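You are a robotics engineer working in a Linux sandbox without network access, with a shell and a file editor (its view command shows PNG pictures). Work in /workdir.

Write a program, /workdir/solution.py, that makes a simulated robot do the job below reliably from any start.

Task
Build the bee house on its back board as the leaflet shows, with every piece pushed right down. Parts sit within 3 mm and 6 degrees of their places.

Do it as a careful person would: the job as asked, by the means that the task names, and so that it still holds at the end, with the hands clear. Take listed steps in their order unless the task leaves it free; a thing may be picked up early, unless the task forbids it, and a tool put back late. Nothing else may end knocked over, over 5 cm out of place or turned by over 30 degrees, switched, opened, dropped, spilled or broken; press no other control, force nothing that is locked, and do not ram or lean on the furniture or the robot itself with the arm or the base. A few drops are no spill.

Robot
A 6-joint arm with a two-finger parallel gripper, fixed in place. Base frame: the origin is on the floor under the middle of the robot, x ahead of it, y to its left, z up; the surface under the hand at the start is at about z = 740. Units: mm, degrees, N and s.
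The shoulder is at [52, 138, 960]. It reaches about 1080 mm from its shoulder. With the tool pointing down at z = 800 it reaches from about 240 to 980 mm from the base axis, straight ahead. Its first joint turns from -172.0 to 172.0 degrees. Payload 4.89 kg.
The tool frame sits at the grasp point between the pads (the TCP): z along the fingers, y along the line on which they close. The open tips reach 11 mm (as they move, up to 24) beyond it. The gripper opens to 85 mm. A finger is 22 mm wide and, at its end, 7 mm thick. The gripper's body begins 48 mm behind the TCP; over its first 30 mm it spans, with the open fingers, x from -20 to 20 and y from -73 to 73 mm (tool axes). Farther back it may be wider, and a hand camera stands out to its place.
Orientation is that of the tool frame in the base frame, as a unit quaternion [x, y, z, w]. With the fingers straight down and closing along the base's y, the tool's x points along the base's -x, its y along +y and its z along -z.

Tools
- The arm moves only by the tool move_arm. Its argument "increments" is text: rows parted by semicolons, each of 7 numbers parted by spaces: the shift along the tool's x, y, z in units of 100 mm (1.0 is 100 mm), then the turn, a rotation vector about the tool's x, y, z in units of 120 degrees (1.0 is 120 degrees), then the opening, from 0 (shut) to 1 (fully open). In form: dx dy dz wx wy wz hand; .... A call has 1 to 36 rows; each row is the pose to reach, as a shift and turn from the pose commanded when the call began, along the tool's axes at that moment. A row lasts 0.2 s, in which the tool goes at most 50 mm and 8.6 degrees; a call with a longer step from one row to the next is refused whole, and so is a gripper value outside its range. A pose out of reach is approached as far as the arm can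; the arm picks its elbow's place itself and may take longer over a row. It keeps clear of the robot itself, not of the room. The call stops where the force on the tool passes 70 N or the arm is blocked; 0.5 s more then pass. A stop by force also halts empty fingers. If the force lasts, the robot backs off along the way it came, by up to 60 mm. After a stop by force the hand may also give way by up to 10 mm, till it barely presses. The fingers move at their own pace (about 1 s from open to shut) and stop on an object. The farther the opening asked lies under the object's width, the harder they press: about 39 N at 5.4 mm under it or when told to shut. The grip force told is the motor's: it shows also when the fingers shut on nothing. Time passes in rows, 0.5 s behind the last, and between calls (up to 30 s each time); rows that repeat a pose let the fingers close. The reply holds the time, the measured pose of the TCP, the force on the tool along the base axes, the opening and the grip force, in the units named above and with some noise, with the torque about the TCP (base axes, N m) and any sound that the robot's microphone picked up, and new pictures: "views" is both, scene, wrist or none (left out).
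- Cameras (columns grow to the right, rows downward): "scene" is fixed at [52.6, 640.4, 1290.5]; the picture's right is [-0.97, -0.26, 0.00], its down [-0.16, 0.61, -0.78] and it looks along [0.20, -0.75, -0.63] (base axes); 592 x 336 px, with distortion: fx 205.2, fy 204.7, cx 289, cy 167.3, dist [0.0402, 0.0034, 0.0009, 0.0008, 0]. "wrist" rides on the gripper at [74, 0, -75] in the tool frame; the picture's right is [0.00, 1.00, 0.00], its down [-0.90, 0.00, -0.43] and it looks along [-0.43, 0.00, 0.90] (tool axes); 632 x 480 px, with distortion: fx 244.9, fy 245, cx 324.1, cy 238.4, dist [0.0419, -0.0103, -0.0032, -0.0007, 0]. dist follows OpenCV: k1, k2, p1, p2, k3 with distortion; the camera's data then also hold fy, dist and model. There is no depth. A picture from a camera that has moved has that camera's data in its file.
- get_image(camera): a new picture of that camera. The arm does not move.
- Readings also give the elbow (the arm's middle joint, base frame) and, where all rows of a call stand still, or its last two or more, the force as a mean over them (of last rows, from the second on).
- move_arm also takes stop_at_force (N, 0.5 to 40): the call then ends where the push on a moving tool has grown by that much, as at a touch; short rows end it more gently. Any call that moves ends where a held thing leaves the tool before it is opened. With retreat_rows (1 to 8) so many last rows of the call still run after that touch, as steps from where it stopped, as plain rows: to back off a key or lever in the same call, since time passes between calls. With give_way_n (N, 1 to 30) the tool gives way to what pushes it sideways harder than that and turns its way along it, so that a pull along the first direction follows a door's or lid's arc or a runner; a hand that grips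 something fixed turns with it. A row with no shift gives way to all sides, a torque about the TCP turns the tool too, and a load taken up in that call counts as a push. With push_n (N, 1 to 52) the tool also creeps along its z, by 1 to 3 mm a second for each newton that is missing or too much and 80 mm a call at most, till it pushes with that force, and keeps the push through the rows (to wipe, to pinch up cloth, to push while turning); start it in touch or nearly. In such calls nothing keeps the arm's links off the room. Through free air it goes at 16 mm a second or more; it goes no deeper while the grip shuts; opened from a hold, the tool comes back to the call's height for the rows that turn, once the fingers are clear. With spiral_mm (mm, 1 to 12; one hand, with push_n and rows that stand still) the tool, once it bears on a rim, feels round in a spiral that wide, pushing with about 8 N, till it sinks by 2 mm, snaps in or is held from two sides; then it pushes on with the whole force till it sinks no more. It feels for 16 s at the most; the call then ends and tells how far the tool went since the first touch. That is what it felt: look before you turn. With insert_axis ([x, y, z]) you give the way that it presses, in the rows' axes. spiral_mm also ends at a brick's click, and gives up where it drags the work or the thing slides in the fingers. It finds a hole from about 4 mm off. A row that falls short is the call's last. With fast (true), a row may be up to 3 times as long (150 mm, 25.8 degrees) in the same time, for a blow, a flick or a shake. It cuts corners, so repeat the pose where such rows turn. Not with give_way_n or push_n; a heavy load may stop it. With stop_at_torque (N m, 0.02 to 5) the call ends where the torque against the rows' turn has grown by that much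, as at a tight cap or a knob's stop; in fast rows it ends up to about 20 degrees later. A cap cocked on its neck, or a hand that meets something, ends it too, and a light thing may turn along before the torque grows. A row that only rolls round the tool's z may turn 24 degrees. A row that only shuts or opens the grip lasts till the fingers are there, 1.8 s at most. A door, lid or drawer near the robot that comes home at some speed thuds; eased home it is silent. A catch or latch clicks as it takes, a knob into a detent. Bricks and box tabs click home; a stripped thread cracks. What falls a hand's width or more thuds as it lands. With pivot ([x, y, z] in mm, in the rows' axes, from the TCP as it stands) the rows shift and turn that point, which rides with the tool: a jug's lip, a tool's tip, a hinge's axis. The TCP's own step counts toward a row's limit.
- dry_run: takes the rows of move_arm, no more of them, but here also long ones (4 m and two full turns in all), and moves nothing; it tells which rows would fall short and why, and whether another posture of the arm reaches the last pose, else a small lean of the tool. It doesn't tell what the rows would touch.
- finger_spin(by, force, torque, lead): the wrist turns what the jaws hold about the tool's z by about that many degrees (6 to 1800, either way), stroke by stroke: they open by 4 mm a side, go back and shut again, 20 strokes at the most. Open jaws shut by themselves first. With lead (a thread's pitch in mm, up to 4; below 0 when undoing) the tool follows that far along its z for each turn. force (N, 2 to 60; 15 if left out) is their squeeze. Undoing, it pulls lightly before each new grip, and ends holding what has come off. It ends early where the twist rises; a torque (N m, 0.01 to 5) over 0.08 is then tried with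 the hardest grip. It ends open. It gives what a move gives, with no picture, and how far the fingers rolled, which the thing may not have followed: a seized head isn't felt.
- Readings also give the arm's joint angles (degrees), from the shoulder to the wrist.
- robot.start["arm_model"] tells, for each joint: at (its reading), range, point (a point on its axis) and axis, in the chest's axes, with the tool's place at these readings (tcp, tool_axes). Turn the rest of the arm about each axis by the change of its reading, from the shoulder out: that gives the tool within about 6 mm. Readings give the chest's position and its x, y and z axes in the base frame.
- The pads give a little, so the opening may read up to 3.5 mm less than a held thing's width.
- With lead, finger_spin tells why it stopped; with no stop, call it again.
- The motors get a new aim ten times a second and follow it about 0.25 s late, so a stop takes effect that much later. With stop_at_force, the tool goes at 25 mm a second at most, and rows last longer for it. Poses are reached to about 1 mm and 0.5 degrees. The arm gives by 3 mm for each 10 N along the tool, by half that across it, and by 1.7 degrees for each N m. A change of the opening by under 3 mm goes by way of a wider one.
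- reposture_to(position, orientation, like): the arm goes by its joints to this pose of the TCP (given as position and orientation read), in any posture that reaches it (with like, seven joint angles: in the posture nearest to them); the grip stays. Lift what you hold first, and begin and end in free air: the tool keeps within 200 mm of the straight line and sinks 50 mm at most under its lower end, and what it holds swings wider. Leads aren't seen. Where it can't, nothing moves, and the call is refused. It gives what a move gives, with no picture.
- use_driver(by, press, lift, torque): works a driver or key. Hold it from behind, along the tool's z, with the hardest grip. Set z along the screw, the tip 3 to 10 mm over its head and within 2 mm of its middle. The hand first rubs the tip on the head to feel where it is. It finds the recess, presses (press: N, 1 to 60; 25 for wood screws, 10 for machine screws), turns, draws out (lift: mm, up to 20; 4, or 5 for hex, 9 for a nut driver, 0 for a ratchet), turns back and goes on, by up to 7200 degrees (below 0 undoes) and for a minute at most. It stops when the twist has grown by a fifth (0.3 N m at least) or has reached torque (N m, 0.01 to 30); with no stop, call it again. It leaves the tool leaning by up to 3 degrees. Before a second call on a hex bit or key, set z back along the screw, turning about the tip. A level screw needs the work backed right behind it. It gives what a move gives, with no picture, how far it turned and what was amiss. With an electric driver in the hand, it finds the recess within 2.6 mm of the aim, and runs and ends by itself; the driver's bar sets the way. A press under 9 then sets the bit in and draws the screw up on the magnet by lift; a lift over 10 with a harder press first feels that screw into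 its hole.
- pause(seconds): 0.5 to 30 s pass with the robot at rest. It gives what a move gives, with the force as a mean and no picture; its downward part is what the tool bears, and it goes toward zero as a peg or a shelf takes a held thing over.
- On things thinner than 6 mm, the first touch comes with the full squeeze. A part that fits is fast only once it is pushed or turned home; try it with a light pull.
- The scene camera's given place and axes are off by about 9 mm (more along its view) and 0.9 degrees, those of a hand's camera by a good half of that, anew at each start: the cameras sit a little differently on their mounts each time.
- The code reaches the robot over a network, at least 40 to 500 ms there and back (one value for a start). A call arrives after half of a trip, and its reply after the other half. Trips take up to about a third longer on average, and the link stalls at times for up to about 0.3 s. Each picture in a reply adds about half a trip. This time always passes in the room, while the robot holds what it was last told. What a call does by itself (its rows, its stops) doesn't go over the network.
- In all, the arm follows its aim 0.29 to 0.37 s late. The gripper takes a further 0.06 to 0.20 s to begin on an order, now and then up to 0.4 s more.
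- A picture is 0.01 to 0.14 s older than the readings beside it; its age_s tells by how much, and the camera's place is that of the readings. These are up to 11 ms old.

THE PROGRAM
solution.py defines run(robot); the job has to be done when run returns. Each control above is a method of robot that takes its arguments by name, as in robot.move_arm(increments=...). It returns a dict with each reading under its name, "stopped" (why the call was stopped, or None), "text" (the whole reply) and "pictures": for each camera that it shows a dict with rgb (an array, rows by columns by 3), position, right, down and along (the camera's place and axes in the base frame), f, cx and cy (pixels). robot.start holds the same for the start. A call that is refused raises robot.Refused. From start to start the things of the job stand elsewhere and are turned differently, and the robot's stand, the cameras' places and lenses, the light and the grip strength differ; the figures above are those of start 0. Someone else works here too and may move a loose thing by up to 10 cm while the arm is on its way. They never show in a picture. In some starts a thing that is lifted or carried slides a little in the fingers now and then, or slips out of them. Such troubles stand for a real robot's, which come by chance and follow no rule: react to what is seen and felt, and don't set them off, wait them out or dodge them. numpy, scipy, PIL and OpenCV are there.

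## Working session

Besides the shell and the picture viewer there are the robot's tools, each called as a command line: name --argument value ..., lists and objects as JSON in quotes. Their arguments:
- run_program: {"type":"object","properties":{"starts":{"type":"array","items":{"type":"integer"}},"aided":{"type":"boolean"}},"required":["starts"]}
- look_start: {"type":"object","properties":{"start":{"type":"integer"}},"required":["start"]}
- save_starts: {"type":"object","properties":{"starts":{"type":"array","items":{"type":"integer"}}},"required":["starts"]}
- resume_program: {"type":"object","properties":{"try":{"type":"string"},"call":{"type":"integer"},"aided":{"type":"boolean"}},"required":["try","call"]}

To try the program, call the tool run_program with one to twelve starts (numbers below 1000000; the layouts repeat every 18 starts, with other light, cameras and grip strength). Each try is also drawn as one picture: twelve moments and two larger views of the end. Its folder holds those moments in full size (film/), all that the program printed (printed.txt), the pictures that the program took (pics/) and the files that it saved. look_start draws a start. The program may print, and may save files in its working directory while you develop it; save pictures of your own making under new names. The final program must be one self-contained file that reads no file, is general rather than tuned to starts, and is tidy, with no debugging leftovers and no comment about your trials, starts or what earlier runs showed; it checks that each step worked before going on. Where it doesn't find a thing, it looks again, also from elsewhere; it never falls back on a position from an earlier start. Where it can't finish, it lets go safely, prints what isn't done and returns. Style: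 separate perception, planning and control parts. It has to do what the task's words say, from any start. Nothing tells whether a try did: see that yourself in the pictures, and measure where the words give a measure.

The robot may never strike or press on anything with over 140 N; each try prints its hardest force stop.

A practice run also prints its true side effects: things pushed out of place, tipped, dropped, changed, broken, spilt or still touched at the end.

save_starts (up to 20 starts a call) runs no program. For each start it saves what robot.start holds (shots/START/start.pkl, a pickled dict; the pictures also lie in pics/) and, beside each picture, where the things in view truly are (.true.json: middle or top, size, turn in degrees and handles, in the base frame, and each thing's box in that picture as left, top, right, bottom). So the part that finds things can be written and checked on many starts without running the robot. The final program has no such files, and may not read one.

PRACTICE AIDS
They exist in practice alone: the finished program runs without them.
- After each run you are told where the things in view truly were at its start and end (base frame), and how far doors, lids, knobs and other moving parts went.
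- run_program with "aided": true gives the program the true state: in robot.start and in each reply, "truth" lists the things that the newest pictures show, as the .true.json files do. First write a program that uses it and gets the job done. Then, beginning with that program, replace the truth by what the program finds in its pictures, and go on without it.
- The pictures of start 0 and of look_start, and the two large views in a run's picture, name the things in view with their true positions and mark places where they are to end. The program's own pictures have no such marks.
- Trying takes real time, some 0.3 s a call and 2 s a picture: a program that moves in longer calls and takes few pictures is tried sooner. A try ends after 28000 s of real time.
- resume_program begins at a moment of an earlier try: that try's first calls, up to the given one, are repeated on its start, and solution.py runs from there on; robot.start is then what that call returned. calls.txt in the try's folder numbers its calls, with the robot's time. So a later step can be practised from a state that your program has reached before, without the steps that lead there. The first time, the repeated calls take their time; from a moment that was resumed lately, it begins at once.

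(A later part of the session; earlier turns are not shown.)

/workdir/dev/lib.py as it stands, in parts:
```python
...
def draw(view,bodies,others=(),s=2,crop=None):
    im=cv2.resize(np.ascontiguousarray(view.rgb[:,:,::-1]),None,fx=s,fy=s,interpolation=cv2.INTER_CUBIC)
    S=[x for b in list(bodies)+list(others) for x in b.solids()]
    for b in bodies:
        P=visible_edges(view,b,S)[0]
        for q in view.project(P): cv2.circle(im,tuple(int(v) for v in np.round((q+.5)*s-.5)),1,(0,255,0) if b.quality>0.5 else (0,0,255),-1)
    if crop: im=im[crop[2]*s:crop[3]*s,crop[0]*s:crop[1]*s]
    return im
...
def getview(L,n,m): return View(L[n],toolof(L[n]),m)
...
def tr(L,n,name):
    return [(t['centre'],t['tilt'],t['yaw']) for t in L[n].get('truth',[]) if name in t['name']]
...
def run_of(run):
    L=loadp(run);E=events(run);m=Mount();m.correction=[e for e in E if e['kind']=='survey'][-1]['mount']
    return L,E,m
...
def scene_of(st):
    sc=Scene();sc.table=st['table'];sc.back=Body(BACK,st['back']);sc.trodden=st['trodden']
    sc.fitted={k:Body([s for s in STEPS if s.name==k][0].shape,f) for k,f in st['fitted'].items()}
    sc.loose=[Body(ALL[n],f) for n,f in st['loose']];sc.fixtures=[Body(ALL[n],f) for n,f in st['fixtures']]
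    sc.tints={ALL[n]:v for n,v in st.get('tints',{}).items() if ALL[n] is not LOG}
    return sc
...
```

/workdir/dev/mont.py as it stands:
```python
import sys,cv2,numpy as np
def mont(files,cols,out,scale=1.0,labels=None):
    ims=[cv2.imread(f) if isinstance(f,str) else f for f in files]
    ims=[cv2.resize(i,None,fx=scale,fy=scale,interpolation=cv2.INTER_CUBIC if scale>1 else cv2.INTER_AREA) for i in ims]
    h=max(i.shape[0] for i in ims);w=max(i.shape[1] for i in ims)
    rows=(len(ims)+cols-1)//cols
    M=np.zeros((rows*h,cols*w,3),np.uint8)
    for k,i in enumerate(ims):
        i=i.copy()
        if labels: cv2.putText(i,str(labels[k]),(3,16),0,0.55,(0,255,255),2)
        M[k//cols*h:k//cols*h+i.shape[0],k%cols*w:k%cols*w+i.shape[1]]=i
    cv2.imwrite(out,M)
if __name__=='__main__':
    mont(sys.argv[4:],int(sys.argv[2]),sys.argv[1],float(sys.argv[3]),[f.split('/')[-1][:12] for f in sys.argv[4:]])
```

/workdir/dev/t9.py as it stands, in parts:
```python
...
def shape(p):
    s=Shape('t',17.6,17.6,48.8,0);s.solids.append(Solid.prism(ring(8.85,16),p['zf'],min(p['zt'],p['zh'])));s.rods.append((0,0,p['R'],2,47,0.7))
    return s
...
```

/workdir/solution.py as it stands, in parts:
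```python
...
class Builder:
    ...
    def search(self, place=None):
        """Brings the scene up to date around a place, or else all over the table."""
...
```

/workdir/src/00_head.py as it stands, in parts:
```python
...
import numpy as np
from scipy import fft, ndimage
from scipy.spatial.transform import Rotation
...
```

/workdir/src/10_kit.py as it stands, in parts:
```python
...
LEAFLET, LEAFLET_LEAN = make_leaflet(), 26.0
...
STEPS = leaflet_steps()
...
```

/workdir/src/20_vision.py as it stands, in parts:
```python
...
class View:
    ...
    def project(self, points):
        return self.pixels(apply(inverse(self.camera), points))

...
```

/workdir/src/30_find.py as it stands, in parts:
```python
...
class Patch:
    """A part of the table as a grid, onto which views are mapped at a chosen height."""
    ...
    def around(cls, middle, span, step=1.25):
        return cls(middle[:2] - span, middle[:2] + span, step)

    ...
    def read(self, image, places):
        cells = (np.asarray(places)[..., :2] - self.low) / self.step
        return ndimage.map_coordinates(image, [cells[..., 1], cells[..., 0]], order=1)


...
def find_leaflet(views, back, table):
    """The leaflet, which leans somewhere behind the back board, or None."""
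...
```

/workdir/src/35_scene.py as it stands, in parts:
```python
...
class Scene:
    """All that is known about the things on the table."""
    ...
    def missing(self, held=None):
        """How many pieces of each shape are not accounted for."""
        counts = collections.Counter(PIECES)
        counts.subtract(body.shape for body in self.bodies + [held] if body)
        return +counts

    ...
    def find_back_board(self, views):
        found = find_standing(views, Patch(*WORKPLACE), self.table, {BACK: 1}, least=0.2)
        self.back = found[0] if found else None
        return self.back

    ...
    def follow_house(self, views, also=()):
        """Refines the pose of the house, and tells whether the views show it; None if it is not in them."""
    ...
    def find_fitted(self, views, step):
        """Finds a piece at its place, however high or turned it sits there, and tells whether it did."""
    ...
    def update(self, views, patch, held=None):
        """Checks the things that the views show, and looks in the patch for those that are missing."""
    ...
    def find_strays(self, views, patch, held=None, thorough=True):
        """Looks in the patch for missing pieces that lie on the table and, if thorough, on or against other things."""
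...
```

run_program --starts '[72,77,78,79,80,81,82,83]' --aided true

```text
start 72: the program ran to its end; ended at 1161 s after 376 calls; force stops 0; side effects: none; picture: runs/015_start72/film.png
truly, at the start (base frame, mm): bee house back board middle [721.0, 172.0, 760.0], turned -95.0 degrees; floor board middle [765.0, 294.0, 767.0], turned 177.0 degrees; side board middle [658.0, 368.0, 767.0], turned 3.0 degrees; roof board middle [840.0, 369.0, 767.0], turned -2.0 degrees; shelf board middle [715.0, 419.0, 767.0], turned 6.0 degrees; side board middle [701.0, 471.0, 767.0], turned 3.0 degrees; roof board middle [841.0, 574.0, 767.0], turned -111.0 degrees; ridge post middle [979.0, 393.0, 767.0], turned 152.0 degrees; nesting block middle [651.0, -7.0, 754.0], turned -82.0 degrees; bamboo tube middle [619.0, -102.0, 764.0], turned -85.0 degrees; bamboo tube middle [532.0, -13.0, 764.0], turned -142.0 degrees; bamboo tube middle [615.0, -168.0, 764.0], turned 7.0 degrees; bamboo tube middle [843.0, -7.0, 764.0], turned 101.0 degrees; bamboo tube middle [497.0, 178.0, 764.0], turned 131.0 degrees; bamboo tube middle [553.0, 25.0, 764.0], turned -164.0 degrees; bamboo tube middle [680.0, -115.0, 764.0], turned 32.0 degrees
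truly, at the end (base frame, mm): bee house back board middle [721.0, 173.0, 760.0], turned -94.0 degrees; floor board middle [614.0, 181.0, 785.0], turned -95.0 degrees; side board middle [682.0, 246.0, 785.0], turned -5.0 degrees; roof board middle [775.0, 221.0, 785.0], turned -49.0 degrees; shelf board middle [693.0, 175.0, 785.0], turned 86.0 degrees; side board middle [671.0, 107.0, 786.0], turned -4.0 degrees; roof board middle [768.0, 117.0, 786.0], turned -139.0 degrees; ridge post middle [824.0, 165.0, 785.0], turned 131.0 degrees; nesting block middle [654.0, 178.0, 772.0], turned -94.0 degrees; bamboo tube middle [664.0, 150.0, 789.0], turned -146.0 degrees; bamboo tube middle [666.0, 177.0, 788.0], turned 150.0 degrees; bamboo tube middle [639.0, 137.0, 789.0], turned -104.0 degrees; bamboo tube middle [645.0, 221.0, 788.0], turned 104.0 degrees; bamboo tube middle [640.0, 166.0, 788.0], turned -180.0 degrees; bamboo tube middle [669.0, 205.0, 788.0], turned -173.0 degrees; bamboo tube middle [643.0, 193.0, 788.0], turned 86.0 degrees
nesting block: the hand did not get hold of the nesting block
nesting block: the nesting block slipped out
nesting block: the nesting block slipped out
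nesting block: the nesting block slipped out
bamboo tube 5: the bamboo tube slipped out
left log: the pine cone is not where it was
right log: the drilled log slipped out
The bee house is built.
calls 376

start 77: the program ran to its end; ended at 1093 s after 353 calls; force stops 0; side effects: none; picture: runs/015_start77/film.png
truly, at the start (base frame, mm): bee house back board middle [621.0, 317.0, 760.0], turned -86.0 degrees; floor board middle [621.0, 435.0, 767.0], turned -6.0 degrees; side board middle [682.0, 483.0, 767.0], turned 3.0 degrees; roof board middle [529.0, 546.0, 767.0], turned -1.0 degrees; shelf board middle [609.0, 583.0, 767.0], turned 3.0 degrees; side board middle [676.0, 629.0, 767.0], turned -13.0 degrees; roof board middle [608.0, 687.0, 767.0], turned -3.0 degrees; ridge post middle [452.0, 449.0, 767.0], turned 45.0 degrees; nesting block middle [451.0, 132.0, 754.0], turned 155.0 degrees; bamboo tube middle [456.0, 262.0, 764.0], turned -81.0 degrees; bamboo tube middle [483.0, -43.0, 764.0], turned 172.0 degrees; bamboo tube middle [744.0, 142.0, 764.0], turned -155.0 degrees; bamboo tube middle [336.0, 6.0, 764.0], turned -37.0 degrees; bamboo tube middle [633.0, -74.0, 764.0], turned 106.0 degrees; bamboo tube middle [431.0, -149.0, 764.0], turned 120.0 degrees; bamboo tube middle [595.0, -40.0, 764.0], turned -10.0 degrees
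truly, at the end (base frame, mm): bee house back board middle [621.0, 317.0, 760.0], turned -86.0 degrees; floor board middle [514.0, 309.0, 785.0], turned 94.0 degrees; side board middle [581.0, 244.0, 786.0], turned 4.0 degrees; roof board middle [675.0, 269.0, 786.0], turned 49.0 degrees; shelf board middle [593.0, 315.0, 785.0], turned -86.0 degrees; side board middle [572.0, 384.0, 785.0], turned 4.0 degrees; roof board middle [668.0, 373.0, 785.0], turned -42.0 degrees; nesting block middle [553.0, 312.0, 772.0], turned -86.0 degrees; bamboo tube middle [542.0, 297.0, 788.0], turned -23.0 degrees; bamboo tube middle [565.0, 314.0, 788.0], turned 110.0 degrees; bamboo tube middle [538.0, 354.0, 788.0], turned -141.0 degrees; bamboo tube middle [568.0, 286.0, 789.0], turned -90.0 degrees; bamboo tube middle [543.0, 269.0, 789.0], turned 165.0 degrees; bamboo tube middle [564.0, 341.0, 788.0], turned 132.0 degrees; bamboo tube middle [540.0, 326.0, 788.0], turned 60.0 degrees; drilled log middle [625.0, 347.0, 783.0], turned 34.0 degrees
left log: the drilled log slipped out
right log: the drilled log slipped out
right log: the drilled log slipped out
floor: the floor board slipped out
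floor: the floor board slipped out
floor: the floor board slipped out
The bee house is built.
calls 353

start 78: the program ran to its end; ended at 1074 s after 323 calls; force stops 0; side effects: none; picture: runs/015_start78/film.png
truly, at the start (base frame, mm): bee house back board middle [744.0, -139.0, 760.0], turned -95.0 degrees; floor board middle [781.0, -13.0, 767.0], turned -3.0 degrees; side board middle [790.0, 41.0, 767.0], turned -14.0 degrees; roof board middle [807.0, 113.0, 767.0], turned -14.0 degrees; shelf board middle [606.0, 28.0, 767.0], turned -122.0 degrees; side board middle [776.0, 184.0, 767.0], turned -4.0 degrees; roof board middle [695.0, 237.0, 767.0], turned 4.0 degrees; ridge post middle [906.0, -73.0, 767.0], turned 123.0 degrees; nesting block middle [539.0, -243.0, 754.0], turned 103.0 degrees; bamboo tube middle [681.0, -487.0, 764.0], turned 42.0 degrees; bamboo tube middle [767.0, -343.0, 768.0], turned -103.0 degrees; bamboo tube middle [724.0, -503.0, 764.0], turned -156.0 degrees; bamboo tube middle [913.0, -216.0, 764.0], turned -139.0 degrees; bamboo tube middle [913.0, -533.0, 764.0], turned 172.0 degrees; bamboo tube middle [886.0, -353.0, 764.0], turned -99.0 degrees; bamboo tube middle [609.0, -596.0, 764.0], turned 146.0 degrees
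truly, at the end (base frame, mm): bee house back board middle [744.0, -140.0, 760.0], turned -95.0 degrees; floor board middle [638.0, -132.0, 785.0], turned 85.0 degrees; side board middle [706.0, -67.0, 785.0], turned -5.0 degrees; roof board middle [792.0, -196.0, 786.0], turned 40.0 degrees; shelf board middle [716.0, -138.0, 785.0], turned -95.0 degrees; side board middle [694.0, -206.0, 786.0], turned -5.0 degrees; roof board middle [800.0, -93.0, 785.0], turned -50.0 degrees; ridge post middle [848.0, -149.0, 785.0], turned 130.0 degrees; bamboo tube middle [669.0, -93.0, 788.0], turned 68.0 degrees; bamboo tube middle [688.0, -164.0, 789.0], turned -172.0 degrees; bamboo tube middle [666.0, -120.0, 788.0], turned -98.0 degrees; bamboo tube middle [692.0, -108.0, 788.0], turned -127.0 degrees; bamboo tube middle [662.0, -176.0, 789.0], turned -90.0 degrees; bamboo tube middle [690.0, -136.0, 788.0], turned -170.0 degrees; bamboo tube middle [663.0, -148.0, 788.0], turned -152.0 degrees; drilled log middle [753.0, -111.0, 783.0], turned -95.0 degrees
bamboo tube 3: the bamboo tube slipped out
bamboo tube 7: the bamboo tube slipped out
right log: the drilled log slipped out
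pine cone: the pine cone slipped out
pine cone: the pine cone slipped out
The bee house is built.
calls 323

start 79: the program ran to its end; ended at 1032 s after 328 calls; force stops 0; side effects: none; picture: runs/015_start79/film.png
truly, at the start (base frame, mm): bee house back board middle [733.0, 266.0, 760.0], turned -88.0 degrees; floor board middle [752.0, 379.0, 767.0], turned 1.0 degrees; side board middle [625.0, 427.0, 767.0], turned 4.0 degrees; roof board middle [708.0, 469.0, 767.0], turned 2.0 degrees; shelf board middle [719.0, 508.0, 767.0], turned -3.0 degrees; side board middle [683.0, 575.0, 767.0], turned -176.0 degrees; roof board middle [689.0, 652.0, 767.0], turned 6.0 degrees; ridge post middle [903.0, 570.0, 767.0], turned -155.0 degrees; nesting block middle [597.0, 48.0, 754.0], turned 140.0 degrees; bamboo tube middle [730.0, -99.0, 764.0], turned 176.0 degrees; bamboo tube middle [523.0, 191.0, 764.0], turned 51.0 degrees; bamboo tube middle [591.0, -80.0, 764.0], turned -169.0 degrees; bamboo tube middle [490.0, 11.0, 764.0], turned -71.0 degrees; bamboo tube middle [508.0, 255.0, 764.0], turned -158.0 degrees; bamboo tube middle [831.0, 30.0, 764.0], turned 59.0 degrees; bamboo tube middle [615.0, -234.0, 764.0], turned -113.0 degrees
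truly, at the end (base frame, mm): bee house back board middle [735.0, 266.0, 760.0], turned -89.0 degrees; floor board middle [628.0, 264.0, 785.0], turned -89.0 degrees; side board middle [692.0, 195.0, 786.0], turned 1.0 degrees; roof board middle [787.0, 214.0, 786.0], turned 46.0 degrees; shelf board middle [707.0, 265.0, 785.0], turned -89.0 degrees; side board middle [690.0, 335.0, 785.0], turned -179.0 degrees; roof board middle [786.0, 318.0, 785.0], turned -44.0 degrees; ridge post middle [839.0, 267.0, 785.0], turned 135.0 degrees; nesting block middle [667.0, 265.0, 772.0], turned -89.0 degrees; bamboo tube middle [680.0, 236.0, 789.0], turned 83.0 degrees; bamboo tube middle [655.0, 279.0, 788.0], turned 102.0 degrees; bamboo tube middle [655.0, 251.0, 788.0], turned -106.0 degrees; bamboo tube middle [681.0, 265.0, 788.0], turned -133.0 degrees; bamboo tube middle [681.0, 293.0, 788.0], turned -143.0 degrees; bamboo tube middle [655.0, 306.0, 788.0], turned 73.0 degrees; bamboo tube middle [656.0, 222.0, 789.0], turned -50.0 degrees
bamboo tube 1: the bamboo tube slipped out
bamboo tube 3: the bamboo tube slipped out
shelf: the shelf board slipped out
floor: the floor board slipped out
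floor: the floor board slipped out
floor: the floor board slipped out
floor: the floor board slipped out
The bee house is built.
calls 328

start 80: the program ran to its end; ended at 1956 s after 471 calls; force stops 0; side effects: none; picture: runs/015_start80/film.png
truly, at the start (base frame, mm): bee house back board middle [796.0, 278.0, 760.0], turned -89.0 degrees; floor board middle [657.0, 392.0, 767.0], turned 3.0 degrees; side board middle [800.0, 456.0, 767.0], turned -20.0 degrees; roof board middle [632.0, 498.0, 767.0], turned -13.0 degrees; shelf board middle [949.0, 458.0, 767.0], turned -2.0 degrees; side board middle [831.0, 550.0, 767.0], turned 29.0 degrees; roof board middle [800.0, 652.0, 767.0], turned -27.0 degrees; ridge post middle [995.0, 341.0, 767.0], turned 3.0 degrees; nesting block middle [694.0, 43.0, 754.0], turned -91.0 degrees; bamboo tube middle [773.0, 120.0, 768.0], turned -64.0 degrees; bamboo tube middle [734.0, -216.0, 764.0], turned -110.0 degrees; bamboo tube middle [723.0, -70.0, 764.0], turned -86.0 degrees; bamboo tube middle [828.0, -176.0, 764.0], turned 79.0 degrees; bamboo tube middle [852.0, -82.0, 764.0], turned 80.0 degrees; bamboo tube middle [602.0, -197.0, 764.0], turned 52.0 degrees; bamboo tube middle [639.0, 280.0, 764.0], turned 55.0 degrees
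truly, at the end (base frame, mm): bee house back board middle [795.0, 277.0, 760.0], turned -90.0 degrees; floor board middle [688.0, 277.0, 785.0], turned -90.0 degrees; side board middle [750.0, 347.0, 785.0], turned 0.0 degrees; roof board middle [632.0, 498.0, 767.0], turned -13.0 degrees; shelf board middle [767.0, 277.0, 786.0], turned -90.0 degrees; side board middle [751.0, 207.0, 786.0], turned 0.0 degrees; roof board middle [800.0, 652.0, 767.0], turned -27.0 degrees; ridge post middle [1004.0, 299.0, 751.0], turned 91.0 degrees; nesting block middle [727.0, 277.0, 772.0], turned -90.0 degrees; bamboo tube middle [715.0, 235.0, 789.0], turned -3.0 degrees; bamboo tube middle [740.0, 278.0, 788.0], turned 18.0 degrees; bamboo tube middle [739.0, 249.0, 789.0], turned 16.0 degrees; bamboo tube middle [714.0, 263.0, 788.0], turned 108.0 degrees; drilled log middle [801.0, 248.0, 783.0], turned -30.0 degrees; drilled log middle [801.0, 308.0, 783.0], turned 30.0 degrees; pine cone middle [849.0, 277.0, 774.0], turned -100.0 degrees
nesting block: the nesting block slipped out
ridge post: the ridge post slipped out
Not done: ridge post, left roof, right roof.
calls 471

start 81: the program ran to its end; ended at 1330 s after 404 calls; force stops 0; side effects: none; picture: runs/015_start81/film.png
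truly, at the start (base frame, mm): bee house back board middle [736.0, 265.0, 760.0], turned -99.0 degrees; floor board middle [706.0, 399.0, 767.0], turned 2.0 degrees; side board middle [705.0, 433.0, 767.0], turned 0.0 degrees; roof board middle [698.0, 477.0, 767.0], turned 8.0 degrees; shelf board middle [625.0, 530.0, 767.0], turned -2.0 degrees; side board middle [858.0, 538.0, 767.0], turned 177.0 degrees; roof board middle [679.0, 670.0, 767.0], turned 10.0 degrees; ridge post middle [660.0, 577.0, 767.0], turned -20.0 degrees; nesting block middle [599.0, 1.0, 754.0], turned 18.0 degrees; bamboo tube middle [857.0, 45.0, 764.0], turned 74.0 degrees; bamboo tube middle [483.0, 279.0, 764.0], turned 159.0 degrees; bamboo tube middle [841.0, 7.0, 764.0], turned 122.0 degrees; bamboo tube middle [844.0, 132.0, 764.0], turned 137.0 degrees; bamboo tube middle [565.0, 79.0, 764.0], turned -129.0 degrees; bamboo tube middle [716.0, -113.0, 764.0], turned 166.0 degrees; bamboo tube middle [574.0, 271.0, 764.0], turned -35.0 degrees
truly, at the end (base frame, mm): bee house back board middle [735.0, 264.0, 760.0], turned -100.0 degrees; floor board middle [630.0, 283.0, 785.0], turned 80.0 degrees; side board middle [704.0, 341.0, 785.0], turned 170.0 degrees; roof board middle [795.0, 306.0, 785.0], turned -55.0 degrees; shelf board middle [708.0, 269.0, 785.0], turned 80.0 degrees; side board middle [680.0, 203.0, 786.0], turned -10.0 degrees; roof board middle [776.0, 203.0, 786.0], turned 35.0 degrees; ridge post middle [837.0, 245.0, 785.0], turned 35.0 degrees; nesting block middle [669.0, 276.0, 772.0], turned -100.0 degrees; bamboo tube middle [676.0, 246.0, 789.0], turned 5.0 degrees; bamboo tube middle [687.0, 301.0, 788.0], turned 169.0 degrees; bamboo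 tube middle [654.0, 264.0, 788.0], turned 150.0 degrees; bamboo tube middle [649.0, 236.0, 789.0], turned -148.0 degrees; bamboo tube middle [659.0, 291.0, 788.0], turned -82.0 degrees; bamboo tube middle [664.0, 319.0, 788.0], turned -175.0 degrees; bamboo tube middle [680.0, 273.0, 788.0], turned -106.0 degrees
bamboo tube 6: the bamboo tube slipped out
bamboo tube 6: the bamboo tube slipped out
pine cone: the pine cone slipped out
pine cone: the pine cone slipped out
left side: the side board slipped out
left side: the side board slipped out
left side: the side board is not where it was
The bee house is built.
calls 404

start 82: the program ran to its end; ended at 1184 s after 337 calls; force stops 0; side effects: none; picture: runs/015_start82/film.png
truly, at the start (base frame, mm): bee house back board middle [615.0, 233.0, 760.0], turned -90.0 degrees; floor board middle [654.0, 343.0, 767.0], turned 5.0 degrees; side board middle [615.0, 390.0, 767.0], turned 3.0 degrees; roof board middle [721.0, 436.0, 767.0], turned 4.0 degrees; shelf board middle [491.0, 535.0, 767.0], turned 128.0 degrees; side board middle [710.0, 500.0, 767.0], turned 158.0 degrees; roof board middle [706.0, 621.0, 767.0], turned -14.0 degrees; ridge post middle [864.0, 455.0, 767.0], turned -17.0 degrees; nesting block middle [430.0, 83.0, 754.0], turned -72.0 degrees; bamboo tube middle [532.0, 5.0, 764.0], turned -83.0 degrees; bamboo tube middle [612.0, -111.0, 764.0], turned -176.0 degrees; bamboo tube middle [815.0, -172.0, 764.0], turned 48.0 degrees; bamboo tube middle [505.0, -230.0, 764.0], turned 167.0 degrees; bamboo tube middle [598.0, -8.0, 764.0], turned 139.0 degrees; bamboo tube middle [744.0, -139.0, 764.0], turned -5.0 degrees; bamboo tube middle [534.0, -156.0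, 764.0], turned -103.0 degrees
truly, at the end (base frame, mm): bee house back board middle [617.0, 233.0, 760.0], turned -90.0 degrees; floor board middle [510.0, 233.0, 785.0], turned 90.0 degrees; side board middle [574.0, 303.0, 785.0], turned 0.0 degrees; roof board middle [669.0, 181.0, 786.0], turned 45.0 degrees; shelf board middle [590.0, 234.0, 785.0], turned -90.0 degrees; side board middle [574.0, 163.0, 786.0], turned 180.0 degrees; roof board middle [669.0, 285.0, 785.0], turned -46.0 degrees; ridge post middle [722.0, 232.0, 785.0], turned 45.0 degrees; nesting block middle [550.0, 233.0, 772.0], turned -90.0 degrees; bamboo tube middle [538.0, 219.0, 788.0], turned -29.0 degrees; bamboo tube middle [538.0, 191.0, 789.0], turned -120.0 degrees; bamboo tube middle [538.0, 248.0, 788.0], turned 109.0 degrees; bamboo tube middle [563.0, 234.0, 788.0], turned 105.0 degrees; bamboo tube middle [539.0, 275.0, 788.0], turned 148.0 degrees; bamboo tube middle [564.0, 261.0, 788.0], turned 0.0 degrees; bamboo tube middle [562.0, 205.0, 789.0], turned -167.0 degrees
pine cone: the pine cone slipped out
right side: the side board slipped out
right side: the side board slipped out
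ridge post: the ridge post slipped out
ridge post: the ridge post slipped out
The bee house is built.
calls 337

start 83: the program ran to its end; ended at 1285 s after 365 calls; force stops 0; side effects: none; picture: runs/015_start83/film.png
truly, at the start (base frame, mm): bee house back board middle [659.0, 240.0, 760.0], turned -84.0 degrees; floor board middle [631.0, 377.0, 767.0], turned 6.0 degrees; side board middle [660.0, 432.0, 767.0], turned -1.0 degrees; roof board middle [550.0, 518.0, 767.0], turned 80.0 degrees; shelf board middle [726.0, 487.0, 767.0], turned 11.0 degrees; side board middle [673.0, 552.0, 767.0], turned 25.0 degrees; roof board middle [666.0, 665.0, 767.0], turned 126.0 degrees; ridge post middle [464.0, 264.0, 767.0], turned 93.0 degrees; nesting block middle [501.0, 32.0, 754.0], turned -3.0 degrees; bamboo tube middle [736.0, -136.0, 764.0], turned -96.0 degrees; bamboo tube middle [602.0, -45.0, 764.0], turned 167.0 degrees; bamboo tube middle [573.0, 94.0, 764.0], turned -109.0 degrees; bamboo tube middle [571.0, -103.0, 764.0], turned -68.0 degrees; bamboo tube middle [748.0, -195.0, 764.0], turned 151.0 degrees; bamboo tube middle [814.0, 287.0, 764.0], turned 9.0 degrees; bamboo tube middle [555.0, -184.0, 764.0], turned -153.0 degrees
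truly, at the end (base frame, mm): bee house back board middle [659.0, 242.0, 760.0], turned -84.0 degrees; floor board middle [552.0, 230.0, 785.0], turned -84.0 degrees; side board middle [622.0, 168.0, 786.0], turned 7.0 degrees; roof board middle [715.0, 196.0, 786.0], turned 51.0 degrees; shelf board middle [631.0, 239.0, 785.0], turned -84.0 degrees; side board middle [607.0, 307.0, 785.0], turned 6.0 degrees; roof board middle [704.0, 299.0, 785.0], turned 141.0 degrees; ridge post middle [762.0, 254.0, 785.0], turned 51.0 degrees; nesting block middle [592.0, 234.0, 772.0], turned -84.0 degrees; bamboo tube middle [578.0, 248.0, 788.0], turned -32.0 degrees; bamboo tube middle [604.0, 235.0, 788.0], turned 114.0 degrees; bamboo tube middle [581.0, 219.0, 788.0], turned -44.0 degrees; bamboo tube middle [608.0, 209.0, 789.0], turned -122.0 degrees; bamboo tube middle [576.0, 275.0, 788.0], turned 169.0 degrees; bamboo tube middle [584.0, 192.0, 789.0], turned 76.0 degrees; bamboo tube middle [601.0, 264.0, 788.0], turned -139.0 degrees
pine cone: the pine cone slipped out
pine cone: the pine cone slipped out
pine cone: the pine cone slipped out
left side: the side board slipped out
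right roof: the roof board slipped out
The bee house is built.
calls 365
```

```bash
cd /workdir; grep -n "===== ridge" runs/015_start80/trace.txt | head -2; awk '/===== ridge/{f=1} f' runs/015_start80/trace.txt | grep -v "^[0-9]* t=[0-9.]* n=[0-9]* {} .*gap=8[45]" | cut -c1-210 | head -70
```

```text
348:   # ===== ridge post
369:   # ===== ridge post
   # ===== ridge post
   # plan ridge post [995.51 341.64 768.21] hold [-8.03  0.   62.91] lean 31.20 gap 23 to [675.   125.   740.71] [ 0.   26.    0.08] 10.67
221 t=675.6 n=9 {} p=[952.0, 351.2, 867.1] F=[0.5, 0.2, 0.8] gap=22.8 g=0.0  
222 t=677.1 n=3 {} p=[987.1, 343.5, 847.9] F=[-0.3, 0.3, -0.7] gap=22.8 g=0.1  
223 t=679.5 n=8 {'stop_at_force': 6.0} p=[987.6, 343.2, 819.9] F=[0.1, 0.4, -0.3] gap=22.8 g=0.1  
224 t=681.0 n=4 {'stop_at_force': 6.0} p=[986.9, 343.8, 802.8] F=[0.1, -0.4, 0.3] gap=22.8 g=0.1  
225 t=682.4 n=1 {} p=[986.8, 343.9, 802.9] F=[-0.5, -0.1, 0.2] gap=16.1 g=39.2  
   # took moved [-0.61 -0.03  0.  ] q 0.97 miss [-0.32  0.   -0.42]
   # set down [675.   125.   740.71]
   # INJECTED DROP at row 9
226 t=686.8 n=17 {} p=[813.5, 261.2, 905.8] F=[0.6, -0.1, 0.1] gap=0.0 g=28.9  heard: thud
227 t=688.0 n=1 {} p=[814.7, 260.8, 906.1] F=[0.0, -0.2, -0.4] gap=9.9 g=0.0  
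228 t=689.8 n=5 {} p=[813.5, 259.2, 976.1] F=[-0.1, 0.2, 1.1] gap=9.9 g=0.0  
   # SETBACK the ridge post slipped out [920.37 321.8  872.11]
   # searched [920.37 321.8  872.11] missing {'ridge post': 1} new [] house [794.89 277.4  749.71]
   # ===== ridge post
   # searched None missing {'ridge post': 1} new [] house [795.09 277.57 749.71]
   # ===== ridge post
   # searched [795.09 277.57 749.71] missing {'ridge post': 1} new [] house [795.07 277.67 749.71]
   # ===== ridge post
   # searched [920.37 321.8  872.11] missing {'ridge post': 1} new [] house [794.94 277.54 749.71]
   # ===== ridge post
   # searched [632.64 498.38 768.21] missing {'ridge post': 1} new [] house [795.3  277.28 749.71]
   # ===== ridge post
   # searched [800.37 652.05 768.21] missing {'ridge post': 1} new [] house [794.94 276.95 749.71]
   # ===== ridge post
   # searched [814.16  88.19 746.71] missing {'ridge post': 1} new [] house [794.86 277.9  749.71]
   # ===== ridge post
   # searched None missing {'ridge post': 1} new [] house [795.12 277.66 749.71]
   # ===== ridge post
   # searched [795.12 277.66 749.71] missing {'ridge post': 1} new [] house [794.92 277.7  749.71]
   # ===== ridge post
   # searched [920.37 321.8  872.11] missing {'ridge post': 1} new [] house [794.98 277.7  749.71]
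   # ===== ridge post
   # searched [632.47 498.53 768.21] missing {'ridge post': 1} new [] house [795.36 277.19 749.71]
   # ===== ridge post
   # searched [800.35 651.94 768.21] missing {'ridge post': 1} new [] house [794.97 277.1  749.71]
   # ===== ridge post
   # searched [814.    88.26 746.71] missing {'ridge post': 1} new [] house [794.81 277.97 749.71]
   # ===== ridge post
   # searched None missing {'ridge post': 1} new [] house [795.09 277.5  749.71]
   # ===== ridge post
   # searched [795.09 277.5  749.71] missing {'ridge post': 1} new [] house [794.96 277.66 749.71]
   # ===== ridge post
   # searched [920.37 321.8  872.11] missing {'ridge post': 1} new [] house [794.86 277.55 749.71]
   # ===== ridge post
   # searched [632.4  498.42 768.21] missing {'ridge post': 1} new [] house [795.15 277.18 749.71]
   # ===== ridge post
   # searched [800.35 651.94 768.21] missing {'ridge post': 1} new [] house [795.11 276.6  749.71]
   # ===== ridge post
   # searched [814.04  88.29 746.71] missing {'ridge post': 1} new [] house [794.93 277.93 749.71]
   # ===== ridge post
   # searched None missing {'ridge post': 1} new [] house [794.97 277.57 749.71]
   # ===== ridge post
   # searched [794.97 277.57 749.71] missing {'ridge post': 1} new [] house [795.05 277.67 749.71]
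   # ===== ridge post
   # searched [920.37 321.8  872.11] missing {'ridge post': 1} new [] house [794.75 277.61 749.71]
   # ===== ridge post
   # searched [632.43 498.26 768.21] missing {'ridge post': 1} new [] house [795.38 277.3  749.71]
```

View /workdir/runs/015_start80/film.png

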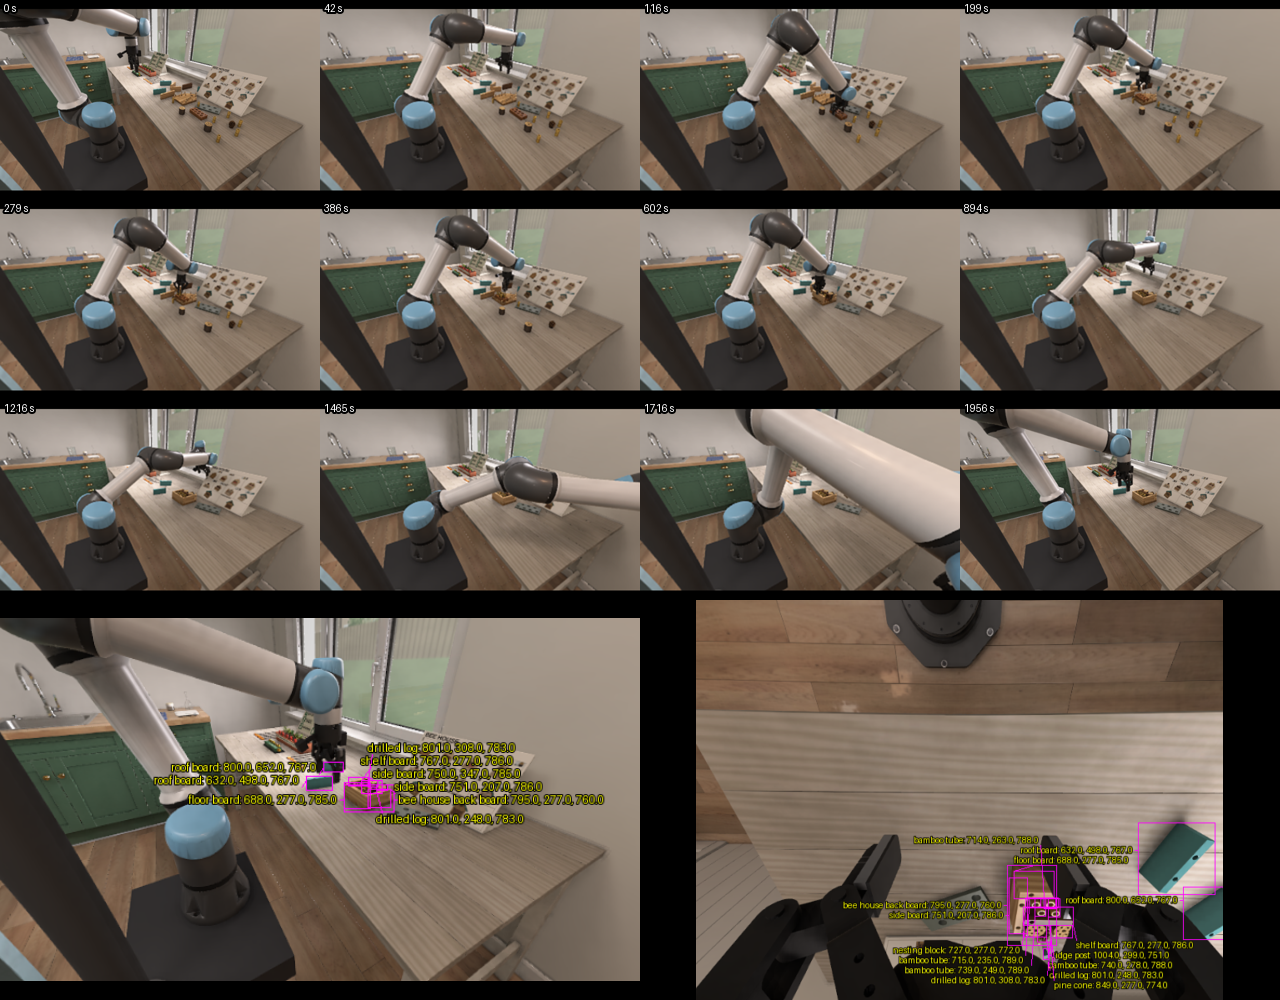

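```bash
cd /workdir; cat > dev/t45.py <<'E'
exec(open('dev/lib.py').read())
L,E,m=run_of('runs/015_start80')
e=[e for e in E if e['kind']=='search' and e['n']==228][0]
sc=scene_of(e['scene'])
print([ (b.shape.name,b.frame) for b in sc.fixtures if b.shape is LEAFLET])
ims=[]
for n in range(229,235):
    v=getview(L,n,m);c=v.project(np.array([[1004,299,751.]]))[0].astype(int)
    print(n,v.tool[:3,3],c,tr(L,n,'ridge'))
    x0=np.clip(c[0]-70,0,632-140);y0=np.clip(c[1]-70,0,480-140)
    ims.append(draw(v,[b for b in sc.fixtures if b.shape is LEAFLET],sc.house,3,(x0,x0+140,y0,y0+140)))
mont(ims,3,'dev/a.png')
E
python3 dev/t45.py
```

```text
[('leaflet', array([[  0.01,   0.9 ,   0.44, 933.84],
       [ -1.  ,   0.01,   0.  ,  88.13],
       [ -0.  ,  -0.44,   0.9 , 740.71],
       [  0.  ,   0.  ,   0.  ,   1.  ]]))]
229 [946.1 362.7 945.2] [257 187] [([1004.0, 299.0, 751.0], 84, 91.0)]
230 [891.6 399.5 950.3] [244 247] [([1004.0, 299.0, 751.0], 84, 91.0)]
231 [853.2 351.7 949.9] [290 294] [([1004.0, 299.0, 751.0], 84, 91.0)]
232 [869.4 261.6 950.7] [351 286] [([1004.0, 299.0, 751.0], 84, 91.0)]
233 [937.3 229.8 950.1] [377 231] [([1004.0, 299.0, 751.0], 84, 91.0)]
234 [959.  279.1 944.9] [334 175] [([1004.0, 299.0, 751.0], 84, 91.0)]
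```

View /workdir/dev/a.png

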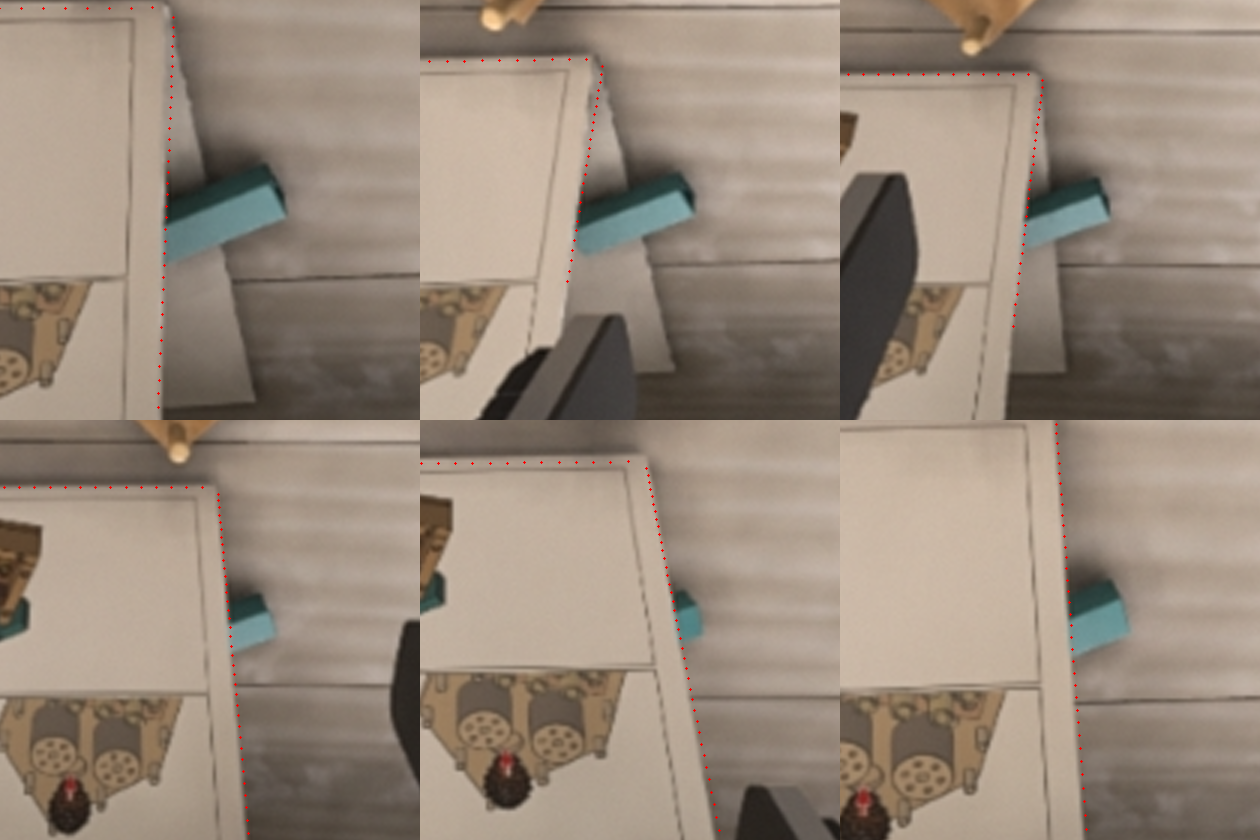

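```bash
cd /workdir; cat dev/build.py; python3 dev/build.py; wc solution.py; awk 'length>120{print FILENAME": "FNR": "length}' solution.py; python3 - <<'E'
import ast,collections,re
src=open('solution.py').read();t=ast.parse(src)
names=collections.Counter(n.id for n in ast.walk(t) if isinstance(n,ast.Name) and isinstance(n.ctx,ast.Load))
attrs=collections.Counter(n.attr for n in ast.walk(t) if isinstance(n,ast.Attribute) and isinstance(n.ctx,ast.Load))
for n in ast.walk(t):
    if isinstance(n,(ast.FunctionDef,ast.ClassDef)) and not names[n.name] and not attrs[n.name] and not n.name.startswith('__'): print('unused def',n.name)
    if isinstance(n,(ast.Import,ast.ImportFrom)):
        for a in n.names:
            if not names[a.asname or a.name]: print('unused import',a.name)
    if isinstance(n,ast.Attribute) and isinstance(n.ctx,ast.Store) and not attrs[n.attr]: print('unused attr',n.attr)
    if isinstance(n,ast.FunctionDef):
        loads={x.id for x in ast.walk(n) if isinstance(x,ast.Name) and isinstance(x.ctx,ast.Load)}
        for x in ast.walk(n):
            if isinstance(x,ast.Name) and isinstance(x.ctx,ast.Store) and x.id not in loads and x.id!='_': print('unused local',n.name,x.id)
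        for a in n.args.args:
            if a.arg not in loads and a.arg not in('self','cls'): print('unused arg',n.name,a.arg)
for n in t.body:
    if isinstance(n,ast.Assign):
        for x in ast.walk(n):
            if isinstance(x,ast.Name) and isinstance(x.ctx,ast.Store) and not names[x.id]: print('unused const',x.id)
print([l for l in src.split('\n') if re.search(r'truth|open\(|pickle|start \d|trial run|TODO|debug',l)])
E
sed -n 45,90p src/30_find.py
```

```text
import glob,sys
open('/workdir/solution.py','w').write(''.join(open(f).read() for f in sorted(glob.glob('/workdir/src/*.py')))+''.join(open(f).read() for f in sys.argv[1:]))
  2029  12317 101777 solution.py
unused import fft
unused def run
[]
                window = tuple(slice(s.start * self.TILE, s.stop * self.TILE) for s in tiles)
                worth, pixels = (cv2.resize(values.astype(np.float32), None, fx=self.TILE, fy=self.TILE)
                                 for values in ((seen * steep * (300 / away) ** 2)[tiles], view.project(points[tiles])))
                yield window, view.sample(view.smooth, pixels), worth

    def blend(self, views, height, rate):
        """The mean over the views of what rate makes of their colours, with its channels first."""
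        sums = np.zeros_like(rate(np.zeros(self.grid.shape[:2] + (3,), np.float32)))
        weights = np.zeros(self.grid.shape[:2], np.float32)
        for window, colours, worth in self.maps(views, height):
            sums[(..., *window)] += worth * rate(colours)
            weights[window] += worth
        return sums / np.maximum(weights, 0.25)

    def peaks(self, image, least, apart):
        """Places of the image's peaks, the highest first."""
        is_peak = (image == ndimage.maximum_filter(image, int(apart / self.step) | 1)) & (image > least)
        return self.grid[is_peak][np.argsort(-image[is_peak])]

    def read(self, image, places):
        cells = (np.asarray(places)[..., :2] - self.low) / self.step
        return ndimage.map_coordinates(image, [cells[..., 1], cells[..., 0]], order=1)


def spot_map(patch, views, height, radius, rim, gaps=0):
    """Rates each cell (0 to 1) as the middle of a dark spot with a lighter rim at this height."""
    def rate(colours):
        light = np.log(np.maximum(np.maximum(colours[..., 0], colours[..., 1]), colours[..., 2]) + 25)
        middle = cv2.GaussianBlur(light, (0, 0), 0.35 * radius / patch.step)
        around = [np.roll(light, np.round(offset).astype(int), (0, 1)) for offset in ring(rim / patch.step, 12)]
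        around = np.sort(around, axis=0)[gaps] if gaps else np.min(around, axis=0)
        depth = np.maximum(around - middle, 0)
        return depth / (depth + 0.2)
    return patch.blend(views, height, rate)


def views_of(views, body, count=5):
    """The views that show most of a body, from nearest."""
    points = body.hull()[::3] + UP
    worth = np.array([view.sees(points).mean() / np.sum((view.eye - body.middle) ** 2) for view in views])
    return [views[index] for index in np.argsort(-worth)[:count] if worth[index] > 0]


def separation(body, others):
    """Roughly the least distance from a body to the others, leaving pegs aside; negative where it cuts into one."""
    def outside_sockets(points, owner):
```

```bash
cd /workdir; sed -i 's/^from scipy import fft, ndimage/from scipy import ndimage/' src/00_head.py; cat > dev/t46.py <<'E'
# edge cases: searches without views, or far off the table
exec(open('dev/lib.py').read())
import traceback
L,E,m=run_of('runs/015_start80')
e=[e for e in E if e['kind']=='search' and e['n']==228][0]
for views,place in (([],(1300,0,740)),([getview(L,229,m)],(200,900,740)),([getview(L,229,m)],(900,300,740))):
    sc=scene_of(e['scene'])
    for k in ('left log','pine cone','shelf','bamboo tube 3'): del sc.fitted[k]
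    patch=Patch.around(np.array(place,float),230)
    try:
        t=time.time();sc.update(views,patch);sc.find_strays(views,patch);print('ok',{k.name:v for k,v in sc.missing().items()},time.time()-t)
        print(sc.follow_house(views), sc.find_fitted(views,STEPS[1]), find_leaflet(views,sc.back,sc.table))
    except Exception: traceback.print_exc()
sc=Scene();print(sc.find_back_board([getview(L,1,m)]))
E
python3 dev/t46.py
```

```text
ok {'bamboo tube': 1, 'drilled log': 1, 'pine cone': 1, 'shelf board': 1, 'ridge post': 1} 63.312995195388794
None False None
ok {'bamboo tube': 1, 'drilled log': 1, 'pine cone': 1, 'shelf board': 1, 'ridge post': 1} 67.06800842285156
None False <__main__.Body object at 0x7fee50f06d60>
ok {'bamboo tube': 1, 'drilled log': 1, 'pine cone': 1, 'shelf board': 1, 'ridge post': 1} 124.22717666625977
None False <__main__.Body object at 0x7fee50f07e70>
None
```

```bash
cd /workdir; python3 dev/build.py; python3 -c "import ast;ast.parse(open('solution.py').read())"; md5sum solution.py; cp solution.py dev/final_v1.py; tail -12 solution.py
```

```text
c021ace5976923903ee050dcc906f7c7  solution.py
                self.travel(tool_pose((430, 100, self.scene.table + 260)), FULL_GAP)
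                return
            except Setback as setback:
                print(f"withdrawing: {setback}")


def run(robot):
    builder = Builder(robot)
    complete = builder.build()
    builder.withdraw()
    left = [step.name for step in STEPS if step.name not in builder.scene.fitted]
    print("The bee house is built." if complete else f"Not done: {', '.join(left) or 'the last check'}.")
```

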